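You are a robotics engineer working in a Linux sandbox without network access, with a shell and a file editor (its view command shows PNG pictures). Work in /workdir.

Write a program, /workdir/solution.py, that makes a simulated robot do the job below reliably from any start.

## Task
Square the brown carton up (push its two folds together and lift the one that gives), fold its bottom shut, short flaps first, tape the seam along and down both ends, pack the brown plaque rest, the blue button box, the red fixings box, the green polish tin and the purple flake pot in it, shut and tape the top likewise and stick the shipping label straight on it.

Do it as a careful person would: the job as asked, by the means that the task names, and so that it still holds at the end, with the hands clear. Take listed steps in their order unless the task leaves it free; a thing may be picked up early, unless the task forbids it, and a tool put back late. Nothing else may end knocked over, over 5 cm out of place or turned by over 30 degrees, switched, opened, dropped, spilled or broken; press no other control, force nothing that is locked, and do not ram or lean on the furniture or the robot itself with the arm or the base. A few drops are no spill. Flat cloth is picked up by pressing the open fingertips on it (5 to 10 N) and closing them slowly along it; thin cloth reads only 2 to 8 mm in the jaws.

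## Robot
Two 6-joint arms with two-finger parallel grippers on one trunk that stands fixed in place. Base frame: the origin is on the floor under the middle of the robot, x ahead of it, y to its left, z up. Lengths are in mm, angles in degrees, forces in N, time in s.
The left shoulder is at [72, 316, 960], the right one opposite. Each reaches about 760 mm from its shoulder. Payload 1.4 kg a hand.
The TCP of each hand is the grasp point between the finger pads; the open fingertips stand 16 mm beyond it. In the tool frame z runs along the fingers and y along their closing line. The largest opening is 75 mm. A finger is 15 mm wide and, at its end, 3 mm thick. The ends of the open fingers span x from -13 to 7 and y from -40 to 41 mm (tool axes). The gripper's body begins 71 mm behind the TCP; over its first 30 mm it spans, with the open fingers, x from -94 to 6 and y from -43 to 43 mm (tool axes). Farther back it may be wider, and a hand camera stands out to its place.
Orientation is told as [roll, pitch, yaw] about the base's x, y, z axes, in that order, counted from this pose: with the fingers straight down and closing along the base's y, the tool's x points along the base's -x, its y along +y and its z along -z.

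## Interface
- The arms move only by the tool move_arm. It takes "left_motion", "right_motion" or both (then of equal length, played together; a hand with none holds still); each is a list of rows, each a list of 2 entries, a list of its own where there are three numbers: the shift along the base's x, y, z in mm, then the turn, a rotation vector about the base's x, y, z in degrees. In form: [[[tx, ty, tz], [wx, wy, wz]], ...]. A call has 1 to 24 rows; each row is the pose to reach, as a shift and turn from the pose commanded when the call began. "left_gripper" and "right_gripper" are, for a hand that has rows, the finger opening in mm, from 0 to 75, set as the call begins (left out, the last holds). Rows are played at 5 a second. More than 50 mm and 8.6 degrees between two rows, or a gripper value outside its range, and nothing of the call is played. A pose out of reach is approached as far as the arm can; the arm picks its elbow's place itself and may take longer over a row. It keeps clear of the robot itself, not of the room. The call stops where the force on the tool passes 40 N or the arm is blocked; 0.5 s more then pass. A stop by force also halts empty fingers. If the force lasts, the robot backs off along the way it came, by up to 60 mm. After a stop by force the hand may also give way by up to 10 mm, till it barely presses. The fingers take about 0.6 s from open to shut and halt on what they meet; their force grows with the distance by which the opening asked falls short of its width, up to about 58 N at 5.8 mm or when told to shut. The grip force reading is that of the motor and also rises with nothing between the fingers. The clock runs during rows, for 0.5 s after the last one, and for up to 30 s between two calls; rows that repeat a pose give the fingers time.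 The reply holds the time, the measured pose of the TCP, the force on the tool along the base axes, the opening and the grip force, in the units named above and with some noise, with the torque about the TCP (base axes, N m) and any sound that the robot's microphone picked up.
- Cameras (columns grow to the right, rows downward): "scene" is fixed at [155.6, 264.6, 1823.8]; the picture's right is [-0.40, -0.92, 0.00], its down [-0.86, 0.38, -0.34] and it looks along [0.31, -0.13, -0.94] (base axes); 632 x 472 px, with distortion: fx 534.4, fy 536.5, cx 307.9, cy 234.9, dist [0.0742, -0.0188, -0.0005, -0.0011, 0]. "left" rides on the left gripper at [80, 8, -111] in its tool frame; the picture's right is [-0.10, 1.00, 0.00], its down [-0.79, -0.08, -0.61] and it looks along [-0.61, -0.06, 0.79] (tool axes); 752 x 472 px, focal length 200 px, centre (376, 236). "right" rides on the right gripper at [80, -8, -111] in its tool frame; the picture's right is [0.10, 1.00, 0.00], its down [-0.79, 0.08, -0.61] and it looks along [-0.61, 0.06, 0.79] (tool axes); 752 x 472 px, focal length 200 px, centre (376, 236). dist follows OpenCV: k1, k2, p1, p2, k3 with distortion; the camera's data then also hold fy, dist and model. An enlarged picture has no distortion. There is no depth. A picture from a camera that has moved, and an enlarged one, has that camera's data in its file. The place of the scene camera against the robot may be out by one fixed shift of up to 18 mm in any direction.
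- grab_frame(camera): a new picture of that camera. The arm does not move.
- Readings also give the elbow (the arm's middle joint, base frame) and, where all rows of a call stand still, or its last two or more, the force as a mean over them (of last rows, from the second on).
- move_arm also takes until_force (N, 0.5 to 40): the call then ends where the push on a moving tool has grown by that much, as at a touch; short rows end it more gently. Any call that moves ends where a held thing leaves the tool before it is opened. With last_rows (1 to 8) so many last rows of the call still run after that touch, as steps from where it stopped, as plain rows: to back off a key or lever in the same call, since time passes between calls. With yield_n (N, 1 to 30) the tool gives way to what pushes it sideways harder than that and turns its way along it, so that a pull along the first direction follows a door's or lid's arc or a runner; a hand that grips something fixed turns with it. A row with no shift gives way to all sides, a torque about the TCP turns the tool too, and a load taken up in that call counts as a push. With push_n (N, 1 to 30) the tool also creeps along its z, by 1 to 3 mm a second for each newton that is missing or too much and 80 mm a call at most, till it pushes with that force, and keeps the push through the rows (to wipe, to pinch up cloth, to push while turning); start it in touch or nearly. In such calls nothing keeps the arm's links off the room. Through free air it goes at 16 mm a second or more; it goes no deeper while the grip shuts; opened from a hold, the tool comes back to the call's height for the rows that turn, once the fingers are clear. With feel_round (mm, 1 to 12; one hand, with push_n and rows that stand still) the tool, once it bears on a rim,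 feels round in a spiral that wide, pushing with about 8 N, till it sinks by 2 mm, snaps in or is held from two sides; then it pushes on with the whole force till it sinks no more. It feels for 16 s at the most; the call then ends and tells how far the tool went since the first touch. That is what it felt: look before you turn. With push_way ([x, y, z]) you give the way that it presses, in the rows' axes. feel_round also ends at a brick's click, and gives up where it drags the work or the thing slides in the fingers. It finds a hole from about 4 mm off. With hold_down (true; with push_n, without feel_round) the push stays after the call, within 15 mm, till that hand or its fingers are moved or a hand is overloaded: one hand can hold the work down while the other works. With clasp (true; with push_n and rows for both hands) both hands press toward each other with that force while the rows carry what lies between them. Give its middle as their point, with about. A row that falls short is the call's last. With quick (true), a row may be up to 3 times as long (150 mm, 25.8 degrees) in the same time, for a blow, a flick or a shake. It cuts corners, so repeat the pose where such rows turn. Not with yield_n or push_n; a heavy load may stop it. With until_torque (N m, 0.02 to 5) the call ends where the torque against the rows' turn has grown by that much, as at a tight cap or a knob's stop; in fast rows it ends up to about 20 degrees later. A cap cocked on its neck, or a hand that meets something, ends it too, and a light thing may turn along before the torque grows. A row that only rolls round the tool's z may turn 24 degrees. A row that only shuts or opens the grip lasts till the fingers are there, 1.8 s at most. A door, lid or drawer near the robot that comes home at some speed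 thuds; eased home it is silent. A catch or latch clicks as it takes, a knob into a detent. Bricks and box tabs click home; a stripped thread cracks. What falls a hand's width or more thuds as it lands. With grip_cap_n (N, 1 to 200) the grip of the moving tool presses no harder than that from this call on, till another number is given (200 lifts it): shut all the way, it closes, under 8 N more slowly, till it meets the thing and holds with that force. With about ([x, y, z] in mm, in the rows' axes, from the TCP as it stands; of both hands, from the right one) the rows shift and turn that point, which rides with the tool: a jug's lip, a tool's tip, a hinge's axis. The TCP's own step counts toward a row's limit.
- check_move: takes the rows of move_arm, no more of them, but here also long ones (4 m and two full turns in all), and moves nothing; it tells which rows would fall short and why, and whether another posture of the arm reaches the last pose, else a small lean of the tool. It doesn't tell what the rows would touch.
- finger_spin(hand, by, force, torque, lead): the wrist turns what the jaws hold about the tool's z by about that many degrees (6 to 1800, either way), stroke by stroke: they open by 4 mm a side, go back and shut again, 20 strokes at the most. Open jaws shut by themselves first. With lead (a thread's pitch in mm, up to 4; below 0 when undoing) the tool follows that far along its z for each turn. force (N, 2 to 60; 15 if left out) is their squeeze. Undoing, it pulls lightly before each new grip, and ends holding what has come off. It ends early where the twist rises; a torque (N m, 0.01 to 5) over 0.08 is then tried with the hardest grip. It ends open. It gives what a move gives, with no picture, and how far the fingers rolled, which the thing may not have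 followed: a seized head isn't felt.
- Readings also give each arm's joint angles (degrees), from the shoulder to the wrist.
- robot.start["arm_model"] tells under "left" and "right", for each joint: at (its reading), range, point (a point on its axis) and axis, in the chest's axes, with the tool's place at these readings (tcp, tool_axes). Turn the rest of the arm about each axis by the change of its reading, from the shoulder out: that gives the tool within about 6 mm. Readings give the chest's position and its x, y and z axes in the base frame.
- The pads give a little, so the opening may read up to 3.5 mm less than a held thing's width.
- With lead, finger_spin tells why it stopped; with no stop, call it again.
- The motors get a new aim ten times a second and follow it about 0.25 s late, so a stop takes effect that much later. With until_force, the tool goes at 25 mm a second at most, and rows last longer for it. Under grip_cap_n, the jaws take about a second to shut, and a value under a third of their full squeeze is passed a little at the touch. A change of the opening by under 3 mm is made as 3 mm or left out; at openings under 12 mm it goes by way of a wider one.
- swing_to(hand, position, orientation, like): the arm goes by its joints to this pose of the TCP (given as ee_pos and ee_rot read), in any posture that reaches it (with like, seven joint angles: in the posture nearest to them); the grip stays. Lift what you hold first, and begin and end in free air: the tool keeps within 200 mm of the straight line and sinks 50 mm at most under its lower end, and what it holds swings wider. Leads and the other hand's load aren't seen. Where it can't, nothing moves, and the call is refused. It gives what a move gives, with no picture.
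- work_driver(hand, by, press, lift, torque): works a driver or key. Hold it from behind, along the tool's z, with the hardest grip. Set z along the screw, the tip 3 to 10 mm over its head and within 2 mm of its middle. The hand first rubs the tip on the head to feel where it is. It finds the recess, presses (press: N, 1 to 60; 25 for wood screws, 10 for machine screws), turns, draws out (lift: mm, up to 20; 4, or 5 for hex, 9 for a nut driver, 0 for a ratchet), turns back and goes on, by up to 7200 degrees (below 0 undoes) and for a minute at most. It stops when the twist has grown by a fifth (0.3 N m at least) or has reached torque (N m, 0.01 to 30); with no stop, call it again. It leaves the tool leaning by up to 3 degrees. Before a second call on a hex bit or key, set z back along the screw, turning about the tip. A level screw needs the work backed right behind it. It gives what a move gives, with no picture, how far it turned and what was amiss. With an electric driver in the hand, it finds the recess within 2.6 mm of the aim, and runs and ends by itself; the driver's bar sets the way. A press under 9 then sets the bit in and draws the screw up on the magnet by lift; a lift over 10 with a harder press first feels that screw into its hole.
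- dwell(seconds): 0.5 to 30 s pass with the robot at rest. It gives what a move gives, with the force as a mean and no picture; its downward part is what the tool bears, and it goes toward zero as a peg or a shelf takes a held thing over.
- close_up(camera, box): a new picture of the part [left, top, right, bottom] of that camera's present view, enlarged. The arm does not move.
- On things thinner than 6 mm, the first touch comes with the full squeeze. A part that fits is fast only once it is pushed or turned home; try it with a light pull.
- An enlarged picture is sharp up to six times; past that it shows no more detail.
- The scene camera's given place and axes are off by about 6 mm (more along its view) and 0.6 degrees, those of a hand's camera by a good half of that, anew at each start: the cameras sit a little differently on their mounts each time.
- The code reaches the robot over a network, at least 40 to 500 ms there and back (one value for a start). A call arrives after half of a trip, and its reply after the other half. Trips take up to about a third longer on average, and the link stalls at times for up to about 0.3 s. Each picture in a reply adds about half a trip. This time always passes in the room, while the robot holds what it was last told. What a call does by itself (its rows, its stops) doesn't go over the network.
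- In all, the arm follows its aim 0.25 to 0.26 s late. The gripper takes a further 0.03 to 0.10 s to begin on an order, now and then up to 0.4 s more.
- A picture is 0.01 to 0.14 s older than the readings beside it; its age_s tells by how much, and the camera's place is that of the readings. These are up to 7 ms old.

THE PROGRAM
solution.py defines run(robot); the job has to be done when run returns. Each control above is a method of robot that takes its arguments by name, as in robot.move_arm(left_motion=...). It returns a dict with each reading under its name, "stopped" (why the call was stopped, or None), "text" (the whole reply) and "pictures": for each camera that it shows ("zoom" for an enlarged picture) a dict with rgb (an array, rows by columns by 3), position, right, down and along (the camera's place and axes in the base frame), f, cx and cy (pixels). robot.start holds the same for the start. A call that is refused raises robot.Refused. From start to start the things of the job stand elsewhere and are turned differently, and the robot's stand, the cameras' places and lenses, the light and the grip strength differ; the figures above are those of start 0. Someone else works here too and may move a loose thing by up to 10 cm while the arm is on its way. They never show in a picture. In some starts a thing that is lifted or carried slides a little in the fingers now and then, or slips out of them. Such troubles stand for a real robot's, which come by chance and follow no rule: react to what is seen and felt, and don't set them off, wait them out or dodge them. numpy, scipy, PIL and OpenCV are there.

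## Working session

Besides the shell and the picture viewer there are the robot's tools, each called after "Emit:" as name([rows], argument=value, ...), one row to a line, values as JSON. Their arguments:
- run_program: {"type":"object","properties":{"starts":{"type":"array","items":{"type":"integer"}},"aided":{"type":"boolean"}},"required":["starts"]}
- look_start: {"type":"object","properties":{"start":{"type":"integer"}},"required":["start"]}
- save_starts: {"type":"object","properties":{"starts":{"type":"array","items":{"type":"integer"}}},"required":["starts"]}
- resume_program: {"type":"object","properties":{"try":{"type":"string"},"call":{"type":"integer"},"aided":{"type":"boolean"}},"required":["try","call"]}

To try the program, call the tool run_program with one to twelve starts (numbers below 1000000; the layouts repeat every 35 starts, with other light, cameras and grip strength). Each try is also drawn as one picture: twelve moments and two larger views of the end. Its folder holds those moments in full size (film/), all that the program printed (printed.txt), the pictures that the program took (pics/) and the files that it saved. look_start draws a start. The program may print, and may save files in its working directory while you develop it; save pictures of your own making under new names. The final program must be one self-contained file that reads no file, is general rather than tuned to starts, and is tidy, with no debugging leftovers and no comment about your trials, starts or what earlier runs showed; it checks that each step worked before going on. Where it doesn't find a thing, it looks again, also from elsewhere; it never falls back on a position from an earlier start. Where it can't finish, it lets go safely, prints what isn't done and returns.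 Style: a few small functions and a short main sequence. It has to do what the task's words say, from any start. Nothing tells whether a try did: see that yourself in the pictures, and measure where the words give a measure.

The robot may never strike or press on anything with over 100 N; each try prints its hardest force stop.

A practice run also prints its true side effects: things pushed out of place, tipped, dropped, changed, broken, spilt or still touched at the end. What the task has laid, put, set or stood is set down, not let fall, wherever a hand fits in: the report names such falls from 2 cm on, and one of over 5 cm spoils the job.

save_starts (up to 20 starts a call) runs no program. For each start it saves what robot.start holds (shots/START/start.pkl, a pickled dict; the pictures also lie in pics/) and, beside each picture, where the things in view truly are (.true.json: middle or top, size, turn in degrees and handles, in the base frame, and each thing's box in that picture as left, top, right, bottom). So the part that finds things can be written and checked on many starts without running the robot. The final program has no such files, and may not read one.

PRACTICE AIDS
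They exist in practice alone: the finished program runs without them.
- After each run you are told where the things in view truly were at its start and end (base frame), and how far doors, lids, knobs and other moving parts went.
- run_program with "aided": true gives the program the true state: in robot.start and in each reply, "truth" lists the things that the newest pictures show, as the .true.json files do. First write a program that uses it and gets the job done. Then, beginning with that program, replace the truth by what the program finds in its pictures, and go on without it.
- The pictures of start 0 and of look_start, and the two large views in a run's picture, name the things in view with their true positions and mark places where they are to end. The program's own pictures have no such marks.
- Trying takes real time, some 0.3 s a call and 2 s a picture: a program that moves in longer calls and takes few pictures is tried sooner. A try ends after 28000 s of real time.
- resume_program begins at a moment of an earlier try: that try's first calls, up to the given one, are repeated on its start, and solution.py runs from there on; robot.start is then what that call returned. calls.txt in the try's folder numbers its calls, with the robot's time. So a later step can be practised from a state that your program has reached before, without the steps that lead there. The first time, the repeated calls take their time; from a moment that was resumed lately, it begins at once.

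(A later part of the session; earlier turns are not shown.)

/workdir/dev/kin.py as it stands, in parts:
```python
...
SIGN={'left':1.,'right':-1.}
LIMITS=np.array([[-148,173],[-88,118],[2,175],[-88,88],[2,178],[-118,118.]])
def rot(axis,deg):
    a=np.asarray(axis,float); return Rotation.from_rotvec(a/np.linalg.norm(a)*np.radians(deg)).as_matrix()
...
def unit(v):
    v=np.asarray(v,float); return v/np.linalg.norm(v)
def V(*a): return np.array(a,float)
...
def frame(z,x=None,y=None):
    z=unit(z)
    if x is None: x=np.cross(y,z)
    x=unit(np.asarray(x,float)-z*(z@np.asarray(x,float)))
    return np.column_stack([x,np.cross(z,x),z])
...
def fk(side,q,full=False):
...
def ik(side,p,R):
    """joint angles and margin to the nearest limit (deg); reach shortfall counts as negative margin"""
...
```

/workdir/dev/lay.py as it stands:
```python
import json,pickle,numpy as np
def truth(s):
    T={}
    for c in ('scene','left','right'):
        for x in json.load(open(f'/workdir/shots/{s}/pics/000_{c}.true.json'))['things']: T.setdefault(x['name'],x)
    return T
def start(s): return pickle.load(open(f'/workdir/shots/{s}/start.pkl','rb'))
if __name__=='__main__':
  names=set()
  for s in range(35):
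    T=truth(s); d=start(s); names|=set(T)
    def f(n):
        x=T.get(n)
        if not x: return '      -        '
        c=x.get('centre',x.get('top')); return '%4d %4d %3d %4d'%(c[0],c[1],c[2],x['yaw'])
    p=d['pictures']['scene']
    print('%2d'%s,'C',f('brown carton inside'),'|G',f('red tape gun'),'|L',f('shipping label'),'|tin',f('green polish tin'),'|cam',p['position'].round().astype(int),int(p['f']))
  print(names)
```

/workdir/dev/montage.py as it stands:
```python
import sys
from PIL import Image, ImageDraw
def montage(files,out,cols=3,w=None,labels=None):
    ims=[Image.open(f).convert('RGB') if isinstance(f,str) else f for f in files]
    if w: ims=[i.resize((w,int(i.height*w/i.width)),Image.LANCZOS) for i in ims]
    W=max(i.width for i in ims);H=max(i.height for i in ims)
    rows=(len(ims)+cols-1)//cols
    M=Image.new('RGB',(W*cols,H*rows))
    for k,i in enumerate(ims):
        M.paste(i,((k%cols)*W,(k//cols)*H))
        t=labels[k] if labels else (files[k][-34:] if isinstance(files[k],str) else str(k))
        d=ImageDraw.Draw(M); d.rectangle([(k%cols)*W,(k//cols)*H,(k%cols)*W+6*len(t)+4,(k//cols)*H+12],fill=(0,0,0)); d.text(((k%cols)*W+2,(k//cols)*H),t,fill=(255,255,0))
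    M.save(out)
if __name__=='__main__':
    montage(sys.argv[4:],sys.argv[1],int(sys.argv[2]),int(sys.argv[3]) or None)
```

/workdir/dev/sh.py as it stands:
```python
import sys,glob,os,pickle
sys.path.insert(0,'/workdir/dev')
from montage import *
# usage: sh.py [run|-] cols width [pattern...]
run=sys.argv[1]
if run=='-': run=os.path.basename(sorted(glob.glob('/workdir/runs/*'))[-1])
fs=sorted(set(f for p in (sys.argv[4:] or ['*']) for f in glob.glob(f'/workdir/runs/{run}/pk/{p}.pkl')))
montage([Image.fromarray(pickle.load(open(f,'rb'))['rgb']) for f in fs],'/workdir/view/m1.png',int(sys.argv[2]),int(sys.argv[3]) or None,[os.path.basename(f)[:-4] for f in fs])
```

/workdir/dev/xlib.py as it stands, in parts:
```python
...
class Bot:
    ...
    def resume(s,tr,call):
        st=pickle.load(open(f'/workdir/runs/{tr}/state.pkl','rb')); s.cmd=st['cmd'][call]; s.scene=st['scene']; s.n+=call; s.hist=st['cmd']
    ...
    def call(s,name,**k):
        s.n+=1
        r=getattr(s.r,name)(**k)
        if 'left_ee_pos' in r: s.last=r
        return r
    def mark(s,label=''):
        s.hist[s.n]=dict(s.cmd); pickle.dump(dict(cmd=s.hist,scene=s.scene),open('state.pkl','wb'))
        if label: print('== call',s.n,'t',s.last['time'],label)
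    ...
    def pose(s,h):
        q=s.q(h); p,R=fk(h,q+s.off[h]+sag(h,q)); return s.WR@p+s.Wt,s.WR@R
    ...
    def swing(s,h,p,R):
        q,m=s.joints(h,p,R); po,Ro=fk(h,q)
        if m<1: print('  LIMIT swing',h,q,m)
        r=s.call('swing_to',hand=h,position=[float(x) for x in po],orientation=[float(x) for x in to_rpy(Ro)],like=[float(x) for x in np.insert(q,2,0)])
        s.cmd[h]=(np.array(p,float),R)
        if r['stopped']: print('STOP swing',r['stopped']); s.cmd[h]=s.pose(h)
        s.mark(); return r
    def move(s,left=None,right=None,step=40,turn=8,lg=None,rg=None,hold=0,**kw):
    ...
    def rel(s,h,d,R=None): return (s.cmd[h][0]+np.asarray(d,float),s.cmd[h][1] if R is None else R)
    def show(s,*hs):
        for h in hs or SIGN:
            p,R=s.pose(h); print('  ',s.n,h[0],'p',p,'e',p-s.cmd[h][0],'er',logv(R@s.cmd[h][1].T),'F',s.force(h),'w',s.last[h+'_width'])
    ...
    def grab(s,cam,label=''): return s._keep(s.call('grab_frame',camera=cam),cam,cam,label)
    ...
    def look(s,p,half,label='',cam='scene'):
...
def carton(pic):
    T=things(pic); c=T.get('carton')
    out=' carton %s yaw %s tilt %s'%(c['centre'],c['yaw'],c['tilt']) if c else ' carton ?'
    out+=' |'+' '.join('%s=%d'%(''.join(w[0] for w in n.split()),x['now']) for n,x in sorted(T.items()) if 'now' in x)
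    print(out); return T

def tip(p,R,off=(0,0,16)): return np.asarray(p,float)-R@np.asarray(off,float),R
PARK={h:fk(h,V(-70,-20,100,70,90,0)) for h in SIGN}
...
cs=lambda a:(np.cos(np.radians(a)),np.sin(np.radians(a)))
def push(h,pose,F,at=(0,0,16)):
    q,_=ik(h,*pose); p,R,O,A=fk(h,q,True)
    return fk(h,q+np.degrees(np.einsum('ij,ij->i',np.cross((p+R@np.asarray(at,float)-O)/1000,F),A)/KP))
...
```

View /workdir/view/m1.png

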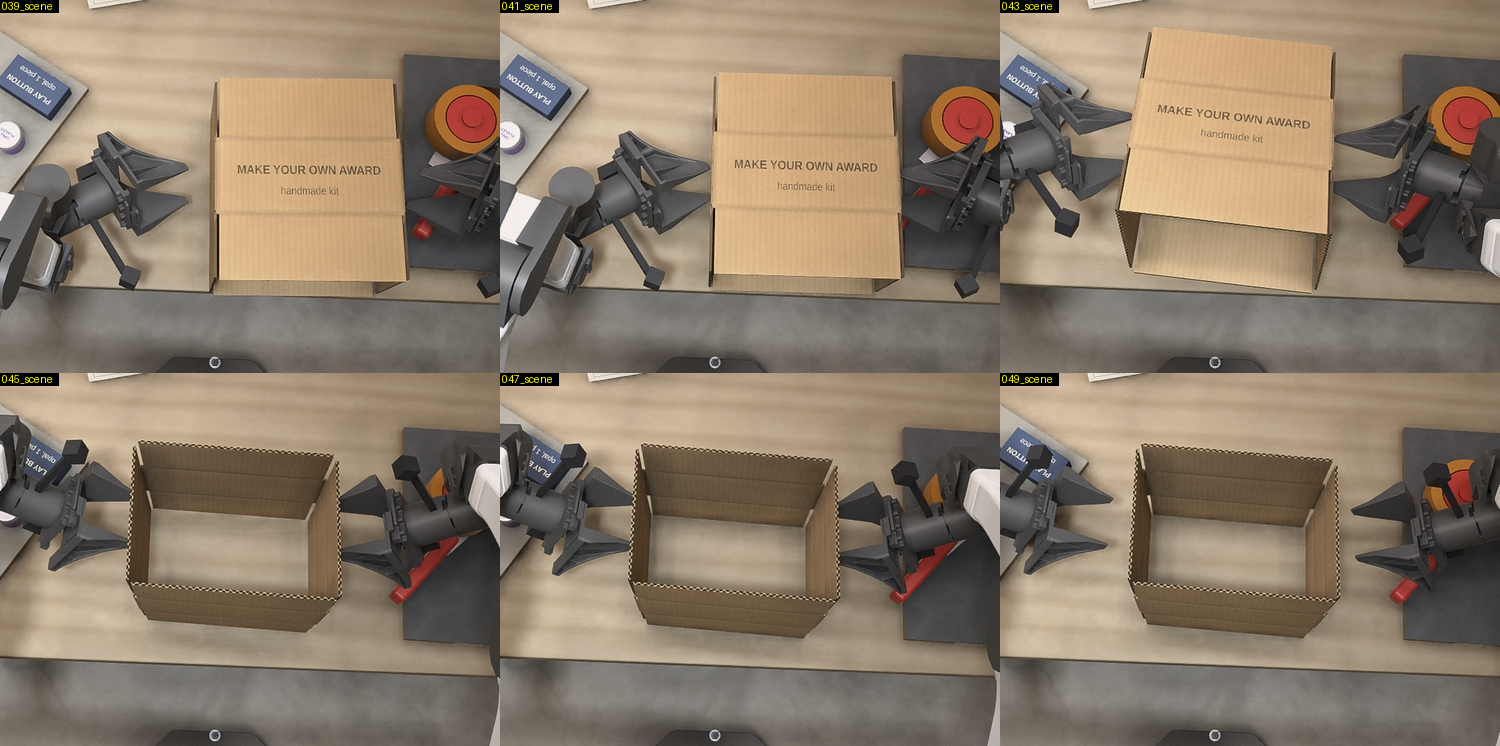

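```bash
cd /workdir
cd dev; python -c "
from xlib import *
def sf(h,c,a,r,tilt,side,yaw=0):
    n=-SIGN[h]*Y; u=n*cs(a)[1]+Z*cs(a)[0]; m=-n*cs(a)[0]+Z*cs(a)[1]
    return tip(c-120*n+r*u+3.5*m,rot(Z,SIGN[h]*yaw)@frame(n*cs(tilt)[1]-Z*cs(tilt)[0],x=side*n),(7,0,16))
for z in (926.5,848):
 for cx in (400,480):
  for yaw in (0,20):
    print(z,cx,yaw,*[ik('right',*sf('right',V(cx,0,z),a,60,t,-1,yaw))[0].round() for a,t in ((0,60),(45,55),(90,45),(135,35))])
"
cd ..; cat > solution.py <<'EOF'
import sys; sys.path.insert(0,'/workdir/dev')
from xlib import *
def run(robot):
    b=Bot(robot,29); b.resume('027_start29',49)
    see=lambda l='': carton(b.look(V(437,0,930),170,l))
    c=V(437,0,926.5); Rc=rot(Z,-1)
    def sf(h,a,F=0,off=0,r=60):
        tilt=np.interp(a,[0,90,135],[60,45,35])
        n=-SIGN[h]*Rc@Y; u=n*cs(a)[1]+Z*cs(a)[0]; m=-n*cs(a)[0]+Z*cs(a)[1]
        return push(h,tip(c-120*n+r*u+(3.5+off)*m,frame(n*cs(tilt)[1]-Z*cs(tilt)[0],x=-n),(7,0,16)),-F*m)
    def go(L,**k): b.move(**{h:[sf(h,*x) for x in L] for h in SIGN},**k); b.show()
    b.move(**{h:b.rel(h,V(0,SIGN[h]*50,60)) for h in SIGN},lg=0,rg=0)
    for h in SIGN: b.swing(h,*sf(h,0,0,100))
    go([(0,0,10)]); see()
    go([(0,0),(22,2),(45,2)],step=20); see()
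    go([(68,2),(90,2)],step=20); see()
    go([(105,2),(120,2)],step=20); see()
    go([(135,2)],step=20,hold=2); see(); b.mark('135')
    go([(110,0),(85,0),(60,0,10)]); see(); b.mark('short')
EOF
```

```text
926.5 400 0 [  7.  12.  97.  58.  31. -75.] [ 16.  12.  99.  47.  38. -63.] [ 23.  17.  98.  43.  50. -59.] [ 25.  21.  99.  43.  59. -60.]
926.5 400 20 [ 10.  -4. 118.  25.  41. -41.] [ 20.   0. 115.  22.  51. -35.] [ 26.   8. 111.  25.  61. -34.] [ 28.  15. 108.  29.  67. -37.]
926.5 480 0 [  6.  31.  70.  68.  31. -78.] [ 13.  31.  72.  58.  37. -67.] [ 19.  35.  72.  55.  48. -64.] [ 21.  38.  73.  55.  58. -65.]
926.5 480 20 [  8.  14.  99.  29.  40. -43.] [ 16.  17.  95.  28.  48. -39.] [ 21.  24.  90.  33.  58. -39.] [ 23.  30.  86.  38.  65. -42.]
848 400 0 [  7.  16. 110.  41.  31. -75.] [ 16.  17. 111.  30.  38. -63.] [ 23.  22. 109.  26.  50. -59.] [ 25.  28. 109.  27.  59. -60.]
848 400 20 [ 10.   2. 131.   6.  41. -41.] [ 20.   7. 128.   3.  51. -35.] [ 26.  15. 122.   7.  61. -34.] [ 28.  23. 118.  12.  67. -37.]
848 480 0 [  6.  33.  85.  51.  31. -78.] [ 13.  34.  86.  42.  37. -67.] [ 19.  38.  84.  39.  48. -64.] [ 21.  43.  83.  40.  58. -65.]
848 480 20 [  8.  19. 111.  12.  40. -43.] [ 16.  22. 107.  11.  48. -39.] [ 21.  30. 100.  16.  58. -39.] [ 23.  37.  95.  23.  65. -42.]
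```

Emit:
resume_program(try="027_start29", call=49, aided=true)

```text
start 29: the program ran to its end; ended at 124 s after 15 calls; force stops 0; side effects: none; picture: runs/028_start29/film.png
truly, at the start (base frame, mm): brown carton middle [428.0, 80.0, 742.0], turned -85.0 degrees; brown plaque rest middle [417.0, 469.0, 767.0], turned 58.0 degrees; brown carton inside top [383.0, 76.0, 828.0], turned -85.0 degrees; blue button box middle [598.0, 305.0, 769.0], turned 58.0 degrees; red fixings box middle [570.0, 422.0, 770.0], turned 58.0 degrees; green polish tin middle [460.0, 396.0, 766.0], turned 58.0 degrees; purple flake pot middle [512.0, 334.0, 774.0], turned 58.0 degrees; shipping label middle [463.0, -480.0, 830.0], turned -92.0 degrees; label feeder middle [489.0, -481.0, 792.0], turned -92.0 degrees; packing board middle [510.0, -410.0, 747.0], turned -92.0 degrees; red tape gun middle [511.0, -325.0, 784.0], turned -2.0 degrees; brown carton right bottom flap middle [357.0, -133.0, 745.0], turned to -0.0 degrees (shut 90.0, open 0.0); brown carton back bottom flap middle [350.0, -98.0, 752.0], turned to 0.0 degrees (shut 90.0, open 0.0); brown carton right wall middle [447.0, -125.0, 745.0], turned to 2.0 degrees (shut 90.0, open 0.0); brown carton back wall middle [444.0, -89.0, 752.0], turned to 178.0 degrees (shut 90.0, open 0.0); order board middle [522.0, 392.0, 747.0], turned 58.0 degrees
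truly, at the end (base frame, mm): brown carton middle [347.0, 1.0, 876.0], turned -93.0 degrees; brown plaque rest middle [417.0, 469.0, 767.0], turned 58.0 degrees; brown carton inside top [433.0, -3.0, 921.0], turned -93.0 degrees; blue button box middle [598.0, 305.0, 769.0], turned 58.0 degrees; red fixings box middle [570.0, 422.0, 770.0], turned 58.0 degrees; green polish tin middle [460.0, 396.0, 766.0], turned 58.0 degrees; purple flake pot middle [512.0, 334.0, 774.0], turned 58.0 degrees; shipping label middle [463.0, -480.0, 830.0], turned -92.0 degrees; brown carton left bottom flap middle [438.0, 82.0, 941.0], turned to 66.3 degrees (shut 90.0, open 0.0); brown carton right bottom flap middle [428.0, -83.0, 941.0], turned to 65.0 degrees (shut 90.0, open 0.0); brown carton left wall middle [439.0, 122.0, 876.0], turned to 91.9 degrees (shut 90.0, open 0.0); brown carton right wall middle [428.0, -122.0, 876.0], turned to 91.9 degrees (shut 90.0, open 0.0); brown carton back bottom flap middle [520.0, -1.0, 970.0], turned to 0.0 degrees (shut 90.0, open 0.0); brown carton front bottom flap middle [347.0, 1.0, 970.0], turned to 0.1 degrees (shut 90.0, open 0.0); brown carton back wall middle [520.0, -1.0, 876.0], turned to 88.1 degrees (shut 90.0, open 0.0); brown carton left top flap middle [439.0, 121.0, 787.0], turned to 0.4 degrees (shut 90.0, open 0.0)
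truly, parts that move: brown carton right bottom flap turns from 90 (shut) to 0 (open) degrees: -0 at the start, -0 to 123.2 on the way, 65 at the end; brown carton back bottom flap turns from 90 (shut) to 0 (open) degrees: 0 at the start, 0 to 0 on the way, 0 at the end; brown carton right wall turns from 90 (shut) to 0 (open) degrees: 2 at the start, 2 to 94.7 on the way, 91.9 at the end; brown carton back wall turns from 90 (shut) to 0 (open) degrees: 178 at the start, 85.3 to 178 on the way, 88.1 at the end; brown carton right top flap turns from 90 (shut) to 0 (open) degrees: -0 at the start, -0 to -0 on the way, -0 at the end; brown carton left wall turns from 90 (shut) to 0 (open) degrees: 88.7 at the start, 88.7 to 94.7 on the way, 91.9 at the end; brown carton back top flap turns from 90 (shut) to 0 (open) degrees: 0 at the start, 0 to 0 on the way, 0 at the end; brown carton left bottom flap turns from 90 (shut) to 0 (open) degrees: -0 at the start, -0 to 125.6 on the way, 66.3 at the end
```

```bash
cd /workdir; ./L; python dev/sh.py - 3 500
```

```text
/workdir/runs/028_start29
  LIMIT left (array([-12.9,  52.1,  68.5,  92.7,  38.5,  70.9]), np.float64(-4.693741681872723))
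  LIMIT right (array([-12.2,  55.9,  61.9,  98.8,  38. ,  69.8]), np.float64(-10.755665793447662))
  NOTE 50 ['left hand out of reach, approached as far as the arm can: row 2 (row 2: joint 4 at its end (1 is at the shoulder); short by 15.0 mm and 0.0 degrees)', 'right hand out of reach, approached as far as the arm can: row 2 (row 2: joint 4 at its end (1 is at the shoulder); short by 41.0 mm and 0.0 degrees)']
  LIMIT swing left [  -8.6   27.3   76.3   89.6   31.6 -108.1] -1.6231291346051222
  LIMIT swing right [  -8.2   26.9   77.2   89.2   31.  -105.5] -1.238791563656477
   53 l p [436.2 144.1 995.8] e [-3.3  0.3 -4.7] er [ 0.9  0.2 -0.4] F [2.8 0.6 0.7] w 0.0
   53 r p [ 431.  -143.3  999.7] e [-3.5  0.5 -0.8] er [-0.5  0.   0.7] F [ 3.1 -0.6  0.7] w 0.0
 carton [350.0, 0.0, 876.0] yaw -93.0 tilt 90 |bbf=0 bw=86 fbf=0 lbf=0 ltf=0 lw=93 rbf=0 rw=93
   55 l p [433.7  90.6 982.7] e [-3.1  4.1 -1.2] er [ 1.3 -0.1  0.6] F [1.9 4.6 2.9] w 0.0
   55 r p [430.8 -89.7 985.1] e [-3.  -3.1  1.3] er [-0.5 -0.4 -0.1] F [ 0.1 -3.6  3. ] w 0.0
 carton [346.0, 1.0, 876.0] yaw -93.0 tilt 90 |bbf=0 bw=88 fbf=0 lbf=40 ltf=0 lw=92 rbf=40 rw=92
   57 l p [433.   67.3 941.9] e [-3.2 -1.5  1.6] er [-0.7 -0.3 -0.1] F [-1.3  3.1  4.1] w 0.0
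   57 r p [430.8 -65.9 942.4] e [-2.9  2.9  2.2] er [ 0.9 -0.3  0.3] F [ 2.2 -0.3  4.9] w 0.0
 carton [346.0, 1.0, 876.0] yaw -93.0 tilt 90 |bbf=0 bw=88 fbf=0 lbf=89 ltf=0 lw=92 rbf=87 rw=92
   59 l p [434.   65.5 913.4] e [ -2.3 -10.5   2.9] er [-2.5 -0.7 -0.8] F [-0.8 -1.6  3.7] w 0.0
   59 r p [433.4 -67.9 917.5] e [-0.2  8.1  7.1] er [ 2.8 -0.3  0.2] F [-0.9  0.1  3.8] w 0.0
 carton [346.0, 1.0, 876.0] yaw -93.0 tilt 90 |bbf=0 bw=88 fbf=0 lbf=113 ltf=0 lw=92 rbf=111 rw=92
   61 l p [437.2  73.  901.6] e [  0.5 -11.8   3.2] er [-2.6 -0.8 -0.1] F [-0.2 -2.4  4.1] w 0.0
   61 r p [435.2 -74.1 903.9] e [ 1.6 10.6  5.6] er [ 2.7 -0.6 -0. ] F [-0.6  1.1  3. ] w 0.0
 carton [346.0, 1.0, 876.0] yaw -93.0 tilt 90 |bbf=0 bw=88 fbf=0 lbf=125 ltf=0 lw=92 rbf=123 rw=92
== call 62 t 122.1 135
   63 l p [443.2  81.1 980.1] e [ 4.7 -1.4 -3.7] er [ 1.  -0.7  1.2] F [ 1.3 -0.1 -1.1] w 0.0
   63 r p [438.2 -81.8 981.1] e [ 2.7  0.7 -2.7] er [-0.9 -0.6 -1. ] F [ 1.5  0.4 -0.9] w 0.0
 carton [347.0, 1.0, 876.0] yaw -93.0 tilt 90 |bbf=0 bw=88 fbf=0 lbf=66 ltf=0 lw=91 rbf=65 rw=91
== call 64 t 123.8 short
09:19:45
```

View /workdir/view/m1.png

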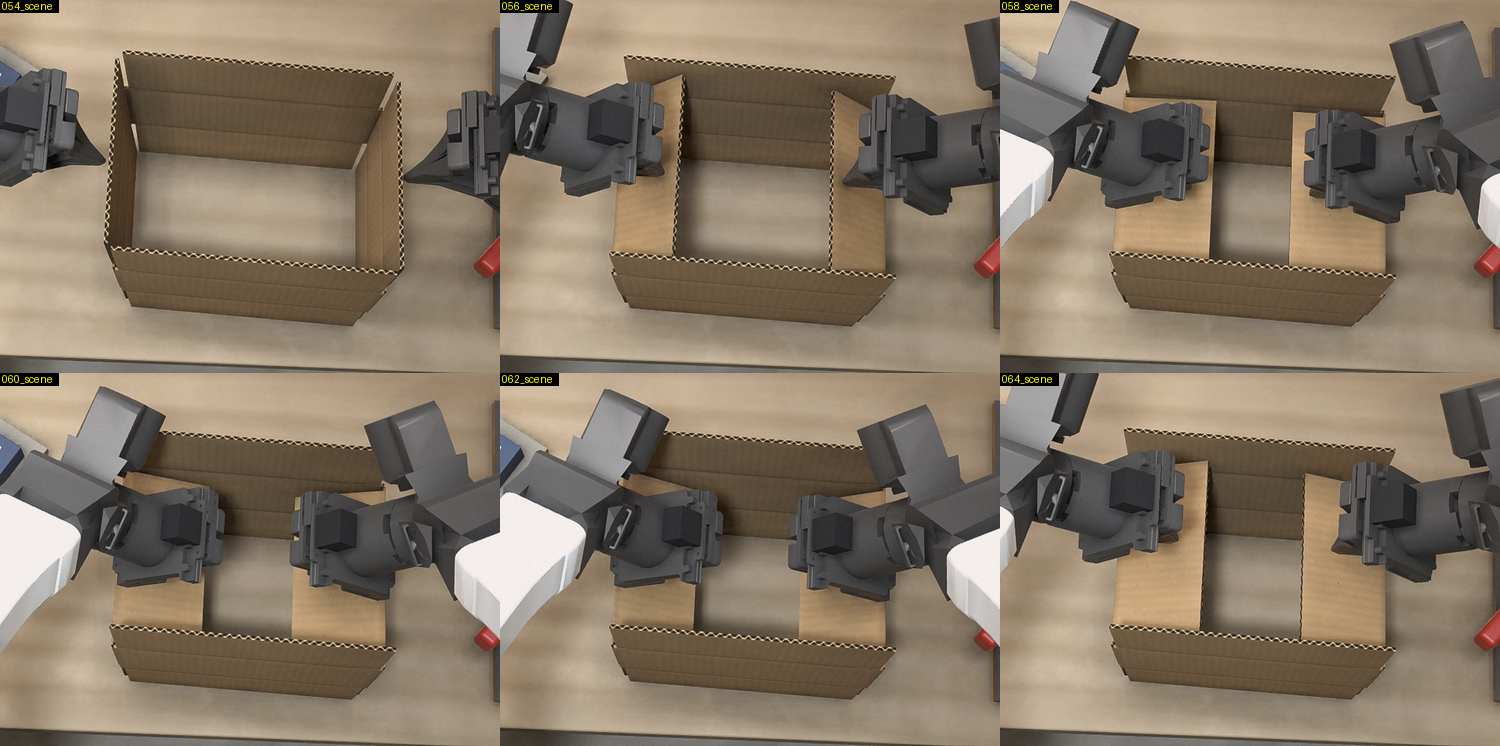

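```bash
cd /workdir; cat > solution.py <<'EOF'
import sys; sys.path.insert(0,'/workdir/dev')
from xlib import *
def run(robot):
    b=Bot(robot,29); b.resume('028_start29',62)
    see=lambda l='': carton(b.look(V(437,0,930),170,l))
    c=V(433,0,926.5); Rc=rot(Z,-2)
    def sf(h,a,F=0,off=0,r=60):
        tilt=np.interp(a,[0,90,135,160],[60,45,30,10])
        n=-SIGN[h]*Rc@Y; u=n*cs(a)[1]+Z*cs(a)[0]; m=-n*cs(a)[0]+Z*cs(a)[1]
        return push(h,tip(c-120*n+r*u+(3.5+off)*m,frame(n*cs(tilt)[1]-Z*cs(tilt)[0],x=-n),(7,0,16)),-F*m)
    def lf(h,a,F=0,off=0,r=62):
        tilt=55; s=-SIGN[h]*Rc@Y
        n=-SIGN[h]*Rc@X; u=n*cs(a)[1]+Z*cs(a)[0]; m=-n*cs(a)[0]+Z*cs(a)[1]
        return push(h,tip(c+4*Z-85*n-15*s+r*u+(3.5+off)*m-4*n,frame(s*cs(tilt)[1]-Z*cs(tilt)[0],x=-s),(7,0,16)),-F*m)
    def go(f,L,**k): b.move(**{h:[f(h,*x) for x in L] for h in SIGN},**k); b.show()
    go(sf,[(145,3,0,55)],step=20,hold=2); see()
    b.call('dwell',seconds=14); see()
    go(sf,[(110,0),(85,0),(70,0,10)]); see(); b.mark('short')
    b.move(**{h:lf(h,45,0,0,135) for h in SIGN})
    go(lf,[(0,0,15,100),(0,0,15)]); see()
    go(lf,[(0,0),(22,3),(45,3)],step=20); see()
    go(lf,[(68,3),(90,5)],step=20,hold=2); see()
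    b.call('dwell',seconds=15); b.mark('long held')
    go(lf,[(70,0),(55,0,20)]); see(); b.mark('long')
EOF
```

```text
(no output)
```

Emit:
resume_program(try="028_start29", call=62, aided=true)

```text
start 29: the program ran to its end; ended at 167 s after 16 calls; force stops 0; side effects: none; picture: runs/029_start29/film.png
truly, at the start (base frame, mm): brown carton middle [428.0, 80.0, 742.0], turned -85.0 degrees; brown plaque rest middle [417.0, 469.0, 767.0], turned 58.0 degrees; brown carton inside top [383.0, 76.0, 828.0], turned -85.0 degrees; blue button box middle [598.0, 305.0, 769.0], turned 58.0 degrees; red fixings box middle [570.0, 422.0, 770.0], turned 58.0 degrees; green polish tin middle [460.0, 396.0, 766.0], turned 58.0 degrees; purple flake pot middle [512.0, 334.0, 774.0], turned 58.0 degrees; shipping label middle [463.0, -480.0, 830.0], turned -92.0 degrees; label feeder middle [489.0, -481.0, 792.0], turned -92.0 degrees; packing board middle [510.0, -410.0, 747.0], turned -92.0 degrees; red tape gun middle [511.0, -325.0, 784.0], turned -2.0 degrees; brown carton right bottom flap middle [357.0, -133.0, 745.0], turned to -0.0 degrees (shut 90.0, open 0.0); brown carton back bottom flap middle [350.0, -98.0, 752.0], turned to 0.0 degrees (shut 90.0, open 0.0); brown carton right wall middle [447.0, -125.0, 745.0], turned to 2.0 degrees (shut 90.0, open 0.0); brown carton back wall middle [444.0, -89.0, 752.0], turned to 178.0 degrees (shut 90.0, open 0.0); order board middle [522.0, 392.0, 747.0], turned 58.0 degrees
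truly, at the end (base frame, mm): brown carton middle [420.0, 14.0, 876.0], turned -84.0 degrees; brown plaque rest middle [417.0, 469.0, 767.0], turned 58.0 degrees; brown carton inside top [506.0, 23.0, 921.0], turned -84.0 degrees; blue button box middle [598.0, 305.0, 769.0], turned 58.0 degrees; red fixings box middle [570.0, 422.0, 770.0], turned 58.0 degrees; green polish tin middle [460.0, 396.0, 766.0], turned 58.0 degrees; purple flake pot middle [512.0, 334.0, 774.0], turned 58.0 degrees; shipping label middle [463.0, -480.0, 830.0], turned -92.0 degrees; brown carton front bottom flap middle [420.0, 14.0, 970.0], turned to 0.5 degrees (shut 90.0, open 0.0); brown carton left bottom flap middle [497.0, 98.0, 928.0], turned to 83.8 degrees (shut 90.0, open 0.0); brown carton right bottom flap middle [515.0, -59.0, 929.0], turned to 82.2 degrees (shut 90.0, open 0.0); brown carton back bottom flap middle [594.0, 25.0, 970.0], turned to -1.3 degrees (shut 90.0, open 0.0); brown carton back wall middle [593.0, 24.0, 876.0], turned to 92.3 degrees (shut 90.0, open 0.0); brown carton left wall middle [495.0, 141.0, 876.0], turned to 87.7 degrees (shut 90.0, open 0.0); brown carton right wall middle [518.0, -102.0, 876.0], turned to 87.7 degrees (shut 90.0, open 0.0); brown carton front top flap middle [414.0, 14.0, 782.0], turned to -8.4 degrees (shut 90.0, open 0.0)
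truly, parts that move: brown carton right bottom flap turns from 90 (shut) to 0 (open) degrees: -0 at the start, -0 to 135.8 on the way, 82.2 at the end; brown carton back bottom flap turns from 90 (shut) to 0 (open) degrees: 0 at the start, -1.6 to 0 on the way, -1.3 at the end; brown carton right wall turns from 90 (shut) to 0 (open) degrees: 2 at the start, 2 to 93.1 on the way, 87.7 at the end; brown carton back wall turns from 90 (shut) to 0 (open) degrees: 178 at the start, 86.9 to 178 on the way, 92.3 at the end; brown carton left wall turns from 90 (shut) to 0 (open) degrees: 93.1 at the start, 87.7 to 93.1 on the way, 87.7 at the end; brown carton left bottom flap turns from 90 (shut) to 0 (open) degrees: -0 at the start, -0 to 138.1 on the way, 83.8 at the end; brown carton left top flap turns from 90 (shut) to 0 (open) degrees: 0.4 at the start, 0.3 to 0.7 on the way, 0.7 at the end; brown carton right top flap turns from 90 (shut) to 0 (open) degrees: -0 at the start, -0 to -0 on the way, -0 at the end
```

```bash
cd /workdir; ./L; python dev/sh.py - 4 400
```

```text
/workdir/runs/029_start29
   63 l p [435.1  82.4 896.5] e [  1.4 -13.    1.2] er [-2.9 -1.  -0.3] F [-3.4 -0.3  1.1] w 0.0
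   63 r p [430.6 -82.5 899.4] e [ 3.8 12.9  4.3] er [ 3.1 -1.4  0.9] F [-2.7 -0.1  1.2] w 0.0
 carton [346.0, 1.0, 876.0] yaw -93.0 tilt 90 |bbf=0 bw=88 fbf=0 lbf=137 ltf=0 lw=92 rbf=134 rtf=0 rw=92
 carton [346.0, 1.0, 876.0] yaw -93.0 tilt 90 |bbf=0 bw=88 fbf=0 lbf=138 ltf=0 lw=92 rbf=135 rtf=0 rw=92
   67 l p [439.3  77.2 970.3] e [ 3.7  1.8 -5.3] er [ 1.1 -0.8  1.3] F [ 0.4 -0.7 -1.4] w 0.0
   67 r p [437.  -73.9 970.9] e [ 6.7  1.6 -4.6] er [-1.1 -0.7 -0.9] F [ 0.3  1.2 -1.3] w 0.0
 carton [346.0, 1.0, 876.0] yaw -93.0 tilt 90 |bbf=0 bw=88 fbf=0 lbf=84 ltf=0 lw=92 rbf=82 rtf=0 rw=92
== call 68 t 141.0 short
  LIMIT left (array([ 19.8,  44.8,  39. ,  69.2,  38.8, -60.1]), np.float64(-1.0094765995982726))
   70 l p [ 531.    20.2 1004.6] e [-1.8 -3.1  1.9] er [-1.1  0.1  0.3] F [-6.3  1.3 -1.9] w 0.0
   70 r p [ 319.8  -20.9 1004.1] e [-4.9 -0.6 -3.3] er [-0.5  0.8  0.6] F [2.8 0.4 1.4] w 0.0
 carton [360.0, 22.0, 876.0] yaw -97.0 tilt 90 |bbf=-1 btf=1 bw=90 fbf=0 ftf=0 lbf=83 lw=89 rbf=82 rw=89
   72 l p [467.7  22.7 978. ] e [-4.4 -0.7 -4.3] er [ 0.1  1.  -0.2] F [ 4.6 -2.   0.9] w 0.0
   72 r p [391.9 -26.7 986.9] e [ 1.2 -0.2  0.7] er [-0.3 -0.4 -1.2] F [-3.2 -1.2 -0.2] w 0.0
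 carton [403.0, 13.0, 876.0] yaw -88.0 tilt 90 |bbf=-1 bw=92 fbf=1 ftf=0 lbf=83 ltf=0 lw=87 rbf=82 rw=87
   74 l p [464.3  24.4 934.5] e [ 8.6 -5.4  4. ] er [-1.  -2.5  0.4] F [7.7 1.2 2.4] w 0.0
   74 r p [416.4 -20.7 957.1] e [17.6  9.7 25.7] er [ 3.7 -7.3  0.7] F [-8.2 -7.7 24.9] w 0.0
 carton [431.0, 14.0, 872.0] yaw -85.0 tilt 89 |bbf=-1 bw=92 fbf=0 ftf=-20 lbf=83 ltf=0 lw=87 rbf=82 rw=87
== call 76 t 164.8 long held
   77 l p [ 493.9   17.1 1001.9] e [ 8.4 -5.2  1.7] er [-0.2 -2.2  1.1] F [-3.7  0.   0.7] w 0.0
   77 r p [ 384.4  -19.2 1002. ] e [3.9 3.  1.8] er [ 0.7 -1.7  0.2] F [ 0.2 -0.4 -0.8] w 0.0
 carton [420.0, 14.0, 876.0] yaw -84.0 tilt 90 |bbf=-1 btf=0 bw=92 fbf=0 ftf=-8 lbf=83 lw=87 rbf=82 rw=87
== call 78 t 166.1 long
09:21:56
```

View /workdir/view/m1.png

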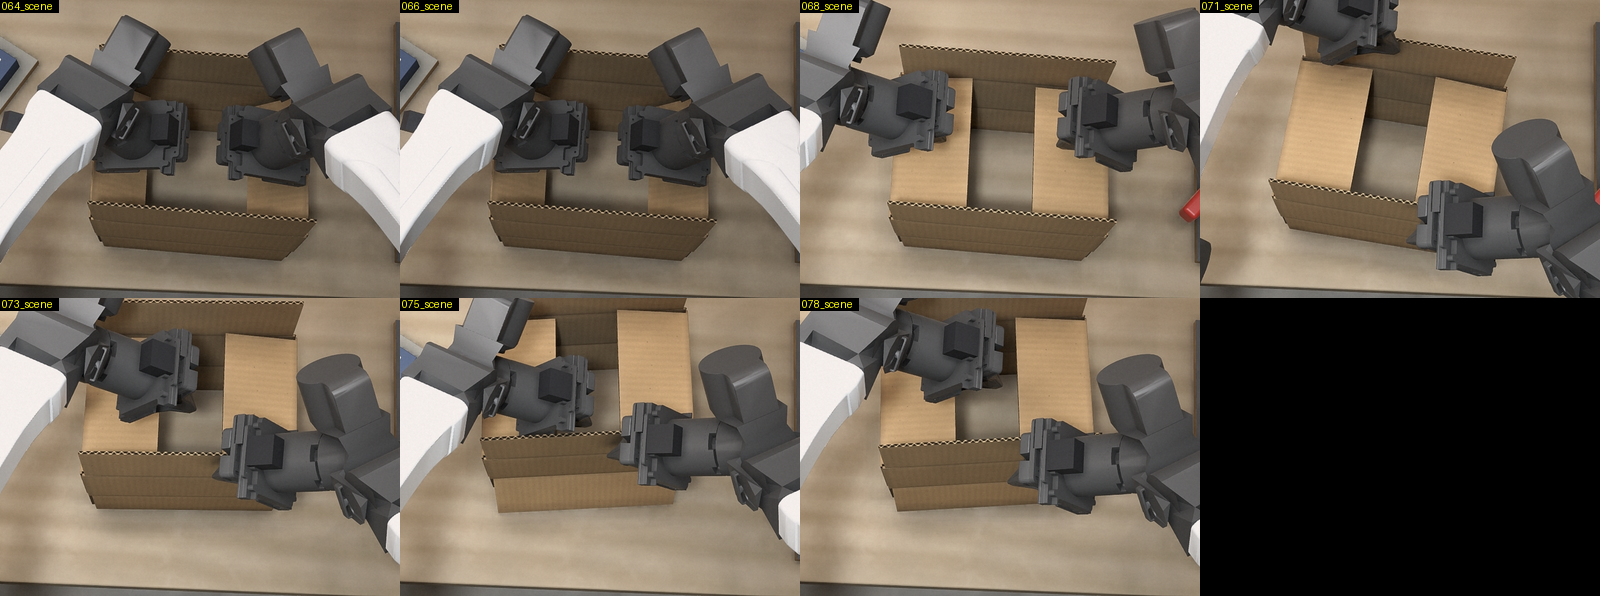

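```bash
cd /workdir
cd dev; python -c "
from lay import *
rows=[]
for s in range(35):
    T=truth(s); f=lambda n:(T[n]['centre'][:2]+[T[n]['yaw']]) if n in T else None
    rows.append((s,f('packing board'),f('red tape gun'),f('brown carton'),f('order board'),f('shipping label')))
for r in sorted(rows,key=lambda r:(r[1] or r[2] or [0])[0]): print(*[np.array(x).astype(int) if x is not None else '-' for x in r])
"
```

```text
1 - - [513 -15 -87] [528 377 -20] [ 461 -527  -91]
2 - - [ 382   37 -107] [433 376 -26] [ 303 -522  -93]
5 - - [ 356   77 -113] - [ 301 -495  -92]
8 - - [483  92 -73] - [ 517 -437  -90]
10 - - - - [ 445 -387  -95]
12 - - [427  25 -90] - [ 407 -517  -90]
14 - - [377 -25 -90] - [ 353 -535  -94]
15 - - [314  56 -90] - [ 294 -481  -89]
16 - - [420  75 -94] - [ 344 -437  -91]
17 - - - - [ 449 -467  -93]
19 - - [344  11 -81] [427 347  33] [ 355 -525  -88]
21 - - [406 117 -80] - [ 395 -423  -94]
23 - - [477  75 -90] - [ 446 -436  -91]
24 - - [425 124 -65] - [ 466 -518  -89]
25 - - [377 125 -90] [527 462  61] [ 357 -417  -90]
26 - - [436 129 -90] - [ 463 -402  -89]
27 - - - - [ 507 -417  -90]
28 - - [498  57 -92] - [ 449 -473  -88]
31 - - [346  83 -93] - [ 358 -429  -88]
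33 - - [342 144 -66] [463 492 -54] [ 354 -387  -86]
34 - - - [499 424 124] [ 460 -412  -85]
3 [ 356 -439  -90] [ 354 -354    0] [ 380   44 -100] - [ 311 -512  -90]
30 [ 439 -338  -91] [ 439 -253   -1] - - [ 393 -410  -91]
22 - [ 449 -257   -3] [479 104 -84] [ 456  428 -121] [ 396 -411  -93]
13 [ 450 -423  -89] [ 448 -337    1] [386   9 -91] - [ 406 -495  -89]
7 [ 451 -343  -84] [ 440 -259    6] - - [ 414 -420  -84]
18 - [ 453 -248   -3] [ 441  124 -103] - [ 402 -403  -93]
20 [ 455 -409  -94] [ 459 -324   -4] [ 439   52 -110] - [ 405 -478  -94]
9 - [ 488 -337    4] [493 103 -89] - [ 456 -497  -86]
4 - [ 494 -255    2] - - [ 456 -414  -88]
0 - [ 502 -248    2] - - [ 465 -407  -88]
32 [ 502 -345  -90] [ 500 -260    0] [477 125 -90] [527 468  34] [ 457 -417  -90]
29 [ 510 -410  -92] [ 511 -325   -2] [428  80 -85] [522 392  58] [ 463 -480  -92]
6 [ 542 -460  -92] [ 544 -374   -2] [512  27 -89] [569 391  43] [ 494 -530  -92]
11 [ 607 -385  -87] [ 601 -300    3] [527  63 -93] - [ 566 -460  -87]
```

```bash
cd /workdir; cat >> dev/xlib.py <<'EOF'
def side_R(h,tilt,yaw=0):
    n=-SIGN[h]*rot(Z,yaw)@Y; return frame(n*cs(tilt)[1]-Z*cs(tilt)[0],x=-n)
def flap(h,c,yaw,half,a,F=0,off=0,r=60,hy=None):
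    tilt=np.interp(a,[0,90,135,160],[60,45,30,10])
    n=-SIGN[h]*rot(Z,yaw)@Y; u=n*cs(a)[1]+Z*cs(a)[0]; m=-n*cs(a)[0]+Z*cs(a)[1]
    return push(h,tip(c-half*n+r*u+(3.5+off)*m,side_R(h,tilt,SIGN[h]*15 if hy is None else hy),(7,0,16)),-F*m)
EOF
cat > solution.py <<'EOF'
import sys; sys.path.insert(0,'/workdir/dev')
from xlib import *
def run(robot):
    b=Bot(robot,29); b.resume('029_start29',68)
    see=lambda l='': carton(b.look(V(437,0,930),200,l))
    def go(f,L,**k): b.move(**{h:[f(h,*x) for x in L] for h in SIGN},**k); b.show()
    c=V(433,-3,860)
    go(lambda h,x,y,z:tip(c+SIGN[h]*V(x,y,0)+z*Z,side_R(h,55,SIGN[h]*10)),[(0,170,120),(125,170,0)])
    def turn(h,a,off): return tip(c+rot(Z,a)@V(88.5+off,90,0)*SIGN[h],side_R(h,50,SIGN[h]*10))
    go(turn,[(-3,32)]); see()
    go(turn,[(0,10),(20,5),(40,5),(60,5),(80,5),(100,5),(100,40)],step=25); T=see()
    yaw=T['carton']['yaw']+90; c=(np.array(T['carton']['centre'])+T['back wall']['centre'])/2; c[2]=930.5; print(c,yaw)
    lf=lambda h,*x: flap(h,c,yaw-90,85,*x)
    go(lf,[(0,0,30),(0,0,10)])
    go(lf,[(0,0),(22,3),(45,3)],step=20); see()
    go(lf,[(68,3),(90,5)],step=20,hold=2); see()
    b.call('dwell',seconds=15); b.mark('long held')
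    go(lf,[(70,0),(55,0,20)]); see(); b.mark('long')
EOF
```

```text
(no output)
```

Emit:
resume_program(try="029_start29", call=68, aided=true)

```text
start 29: the program crashed; ended at 149 s after 5 calls; force stops 0; side effects: none; picture: runs/030_start29/film.png
truly, at the start (base frame, mm): brown carton middle [428.0, 80.0, 742.0], turned -85.0 degrees; brown plaque rest middle [417.0, 469.0, 767.0], turned 58.0 degrees; brown carton inside top [383.0, 76.0, 828.0], turned -85.0 degrees; blue button box middle [598.0, 305.0, 769.0], turned 58.0 degrees; red fixings box middle [570.0, 422.0, 770.0], turned 58.0 degrees; green polish tin middle [460.0, 396.0, 766.0], turned 58.0 degrees; purple flake pot middle [512.0, 334.0, 774.0], turned 58.0 degrees; shipping label middle [463.0, -480.0, 830.0], turned -92.0 degrees; label feeder middle [489.0, -481.0, 792.0], turned -92.0 degrees; packing board middle [510.0, -410.0, 747.0], turned -92.0 degrees; red tape gun middle [511.0, -325.0, 784.0], turned -2.0 degrees; brown carton right bottom flap middle [357.0, -133.0, 745.0], turned to -0.0 degrees (shut 90.0, open 0.0); brown carton back bottom flap middle [350.0, -98.0, 752.0], turned to 0.0 degrees (shut 90.0, open 0.0); brown carton right wall middle [447.0, -125.0, 745.0], turned to 2.0 degrees (shut 90.0, open 0.0); brown carton back wall middle [444.0, -89.0, 752.0], turned to 178.0 degrees (shut 90.0, open 0.0); order board middle [522.0, 392.0, 747.0], turned 58.0 degrees
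truly, at the end (base frame, mm): brown carton middle [512.0, -68.0, 876.0], turned -14.0 degrees; brown plaque rest middle [417.0, 469.0, 767.0], turned 58.0 degrees; brown carton inside top [533.0, 16.0, 921.0], turned -14.0 degrees; blue button box middle [598.0, 305.0, 769.0], turned 58.0 degrees; red fixings box middle [570.0, 422.0, 770.0], turned 58.0 degrees; green polish tin middle [460.0, 396.0, 766.0], turned 58.0 degrees; purple flake pot middle [512.0, 334.0, 774.0], turned 58.0 degrees; shipping label middle [463.0, -480.0, 830.0], turned -92.0 degrees; brown carton front top flap middle [512.0, -68.0, 783.0], turned to 0.8 degrees (shut 90.0, open 0.0); brown carton front bottom flap middle [512.0, -67.0, 970.0], turned to 1.5 degrees (shut 90.0, open 0.0); brown carton left wall middle [418.0, 45.0, 876.0], turned to 87.9 degrees (shut 90.0, open 0.0); brown carton left top flap middle [418.0, 45.0, 787.0], turned to 0.3 degrees (shut 90.0, open 0.0); brown carton right bottom flap middle [613.0, -3.0, 929.0], turned to 82.2 degrees (shut 90.0, open 0.0); brown carton right wall middle [654.0, -15.0, 876.0], turned to 87.9 degrees (shut 90.0, open 0.0); brown carton left bottom flap middle [459.0, 33.0, 928.0], turned to 83.7 degrees (shut 90.0, open 0.0); brown carton right top flap middle [654.0, -15.0, 787.0], turned to -0.0 degrees (shut 90.0, open 0.0)
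truly, parts that move: brown carton right bottom flap turns from 90 (shut) to 0 (open) degrees: -0 at the start, -0 to 135.8 on the way, 82.2 at the end; brown carton back bottom flap turns from 90 (shut) to 0 (open) degrees: 0 at the start, 0 to 0 on the way, 0 at the end; brown carton right wall turns from 90 (shut) to 0 (open) degrees: 2 at the start, 2 to 92 on the way, 87.9 at the end; brown carton back wall turns from 90 (shut) to 0 (open) degrees: 178 at the start, 88 to 178 on the way, 92.3 at the end; brown carton left bottom flap turns from 90 (shut) to 0 (open) degrees: 125.6 at the start, 83.7 to 138.1 on the way, 83.7 at the end; brown carton left wall turns from 90 (shut) to 0 (open) degrees: 92 at the start, 87.7 to 92 on the way, 87.9 at the end; brown carton left top flap turns from 90 (shut) to 0 (open) degrees: 0.4 at the start, 0.3 to 0.4 on the way, 0.3 at the end; brown carton front bottom flap turns from 90 (shut) to 0 (open) degrees: 0.1 at the start, 0.1 to 1.5 on the way, 1.5 at the end
Traceback (most recent call last):
  File "solution.py", line 12, in run
    yaw=T['carton']['yaw']+90; c=(np.array(T['carton']['centre'])+T['back wall']['centre'])/2; c[2]=930.5; print(c,yaw)
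                                                                  ~^^^^^^^^^^^^^
KeyError: 'back wall'
```

```bash
cd /workdir; ./L; python dev/sh.py - 3 500
```

```text
/workdir/runs/030_start29
   69 l p [553.3 181.2 865. ] e [-2.4  1.2 -4.2] er [0.8 0.7 0.8] F [-3.8 -0.6 -0.3] w 0.0
   69 r p [ 296.4 -189.2  864.1] e [-9.3 -3.3 -5.1] er [-0.8  1.9 -0.9] F [ 1.4 -0.1 -1. ] w 0.0
   70 l p [552.6  91.2 869.5] e [-3.3 -1.4 -0.8] er [-0.5 -0.5 -0.8] F [-4.4  0.7 -0.2] w 0.0
   70 r p [298.8 -99.  867.3] e [-7.  -0.4 -3. ] er [0.4 0.2 1.6] F [-2.3  0.1 -0.1] w 0.0
 carton [343.0, -12.0, 876.0] yaw -94.0 tilt 90 |bw=92 fbf=0 ftf=0 lbf=83 ltf=0 lw=87 rbf=82 rw=87
   72 l p [323.5 120.  869.4] e [ 3.5  0.1 -0.8] er [ 0.5 -0.5  1.7] F [ 2.3 -1.2 -1.1] w 0.0
   72 r p [ 542.9 -125.4  871.1] e [1.  0.6 0.8] er [-0.6 -0.6 -1.1] F [-4.   0.  -0.4] w 0.0
 carton [512.0, -68.0, 876.0] yaw -14.0 tilt 90 |fbf=1 ftf=0 lbf=83 ltf=0 lw=87 rbf=82 rtf=0 rw=87
09:24:04
```

View /workdir/view/m1.png

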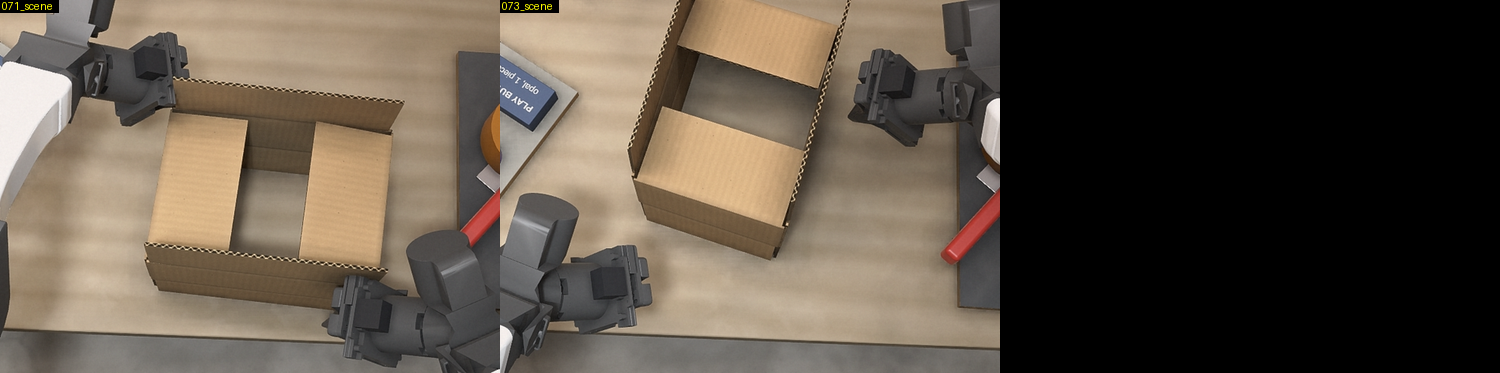

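```bash
cd /workdir; cat > solution.py <<'EOF'
import sys; sys.path.insert(0,'/workdir/dev')
from xlib import *
from scipy.optimize import minimize
def run(robot):
    b=Bot(robot,29); s=b.grab('scene'); print(s['position'])
    b.swing('left',*PARK['left'])
    for ax,w in ((1,75),(0,75),(0,0)):
        def cost(q):
            p,R=fk('right',q); m=p+R@V(-20,0,-90); return 1e4*(1-abs(unit(s['position']-m)@R[:,ax]))+((m-V(430,-100,980))**2).sum()*1e-3
        r=min((minimize(cost,q0,bounds=np.c_[LIMITS[:,0]+8,LIMITS[:,1]-8]) for q0 in (V(30,10,100,-20,90,0),V(30,10,100,-20,90,90))),key=lambda r:r.fun); print(r.x,r.fun)
        b.swing('right',*fk('right',r.x)); b.move(rg=w,hold=4); p,R=b.pose('right'); b.look(p+R@V(-20,0,-110),190)
EOF
```

```text
(no output)
```

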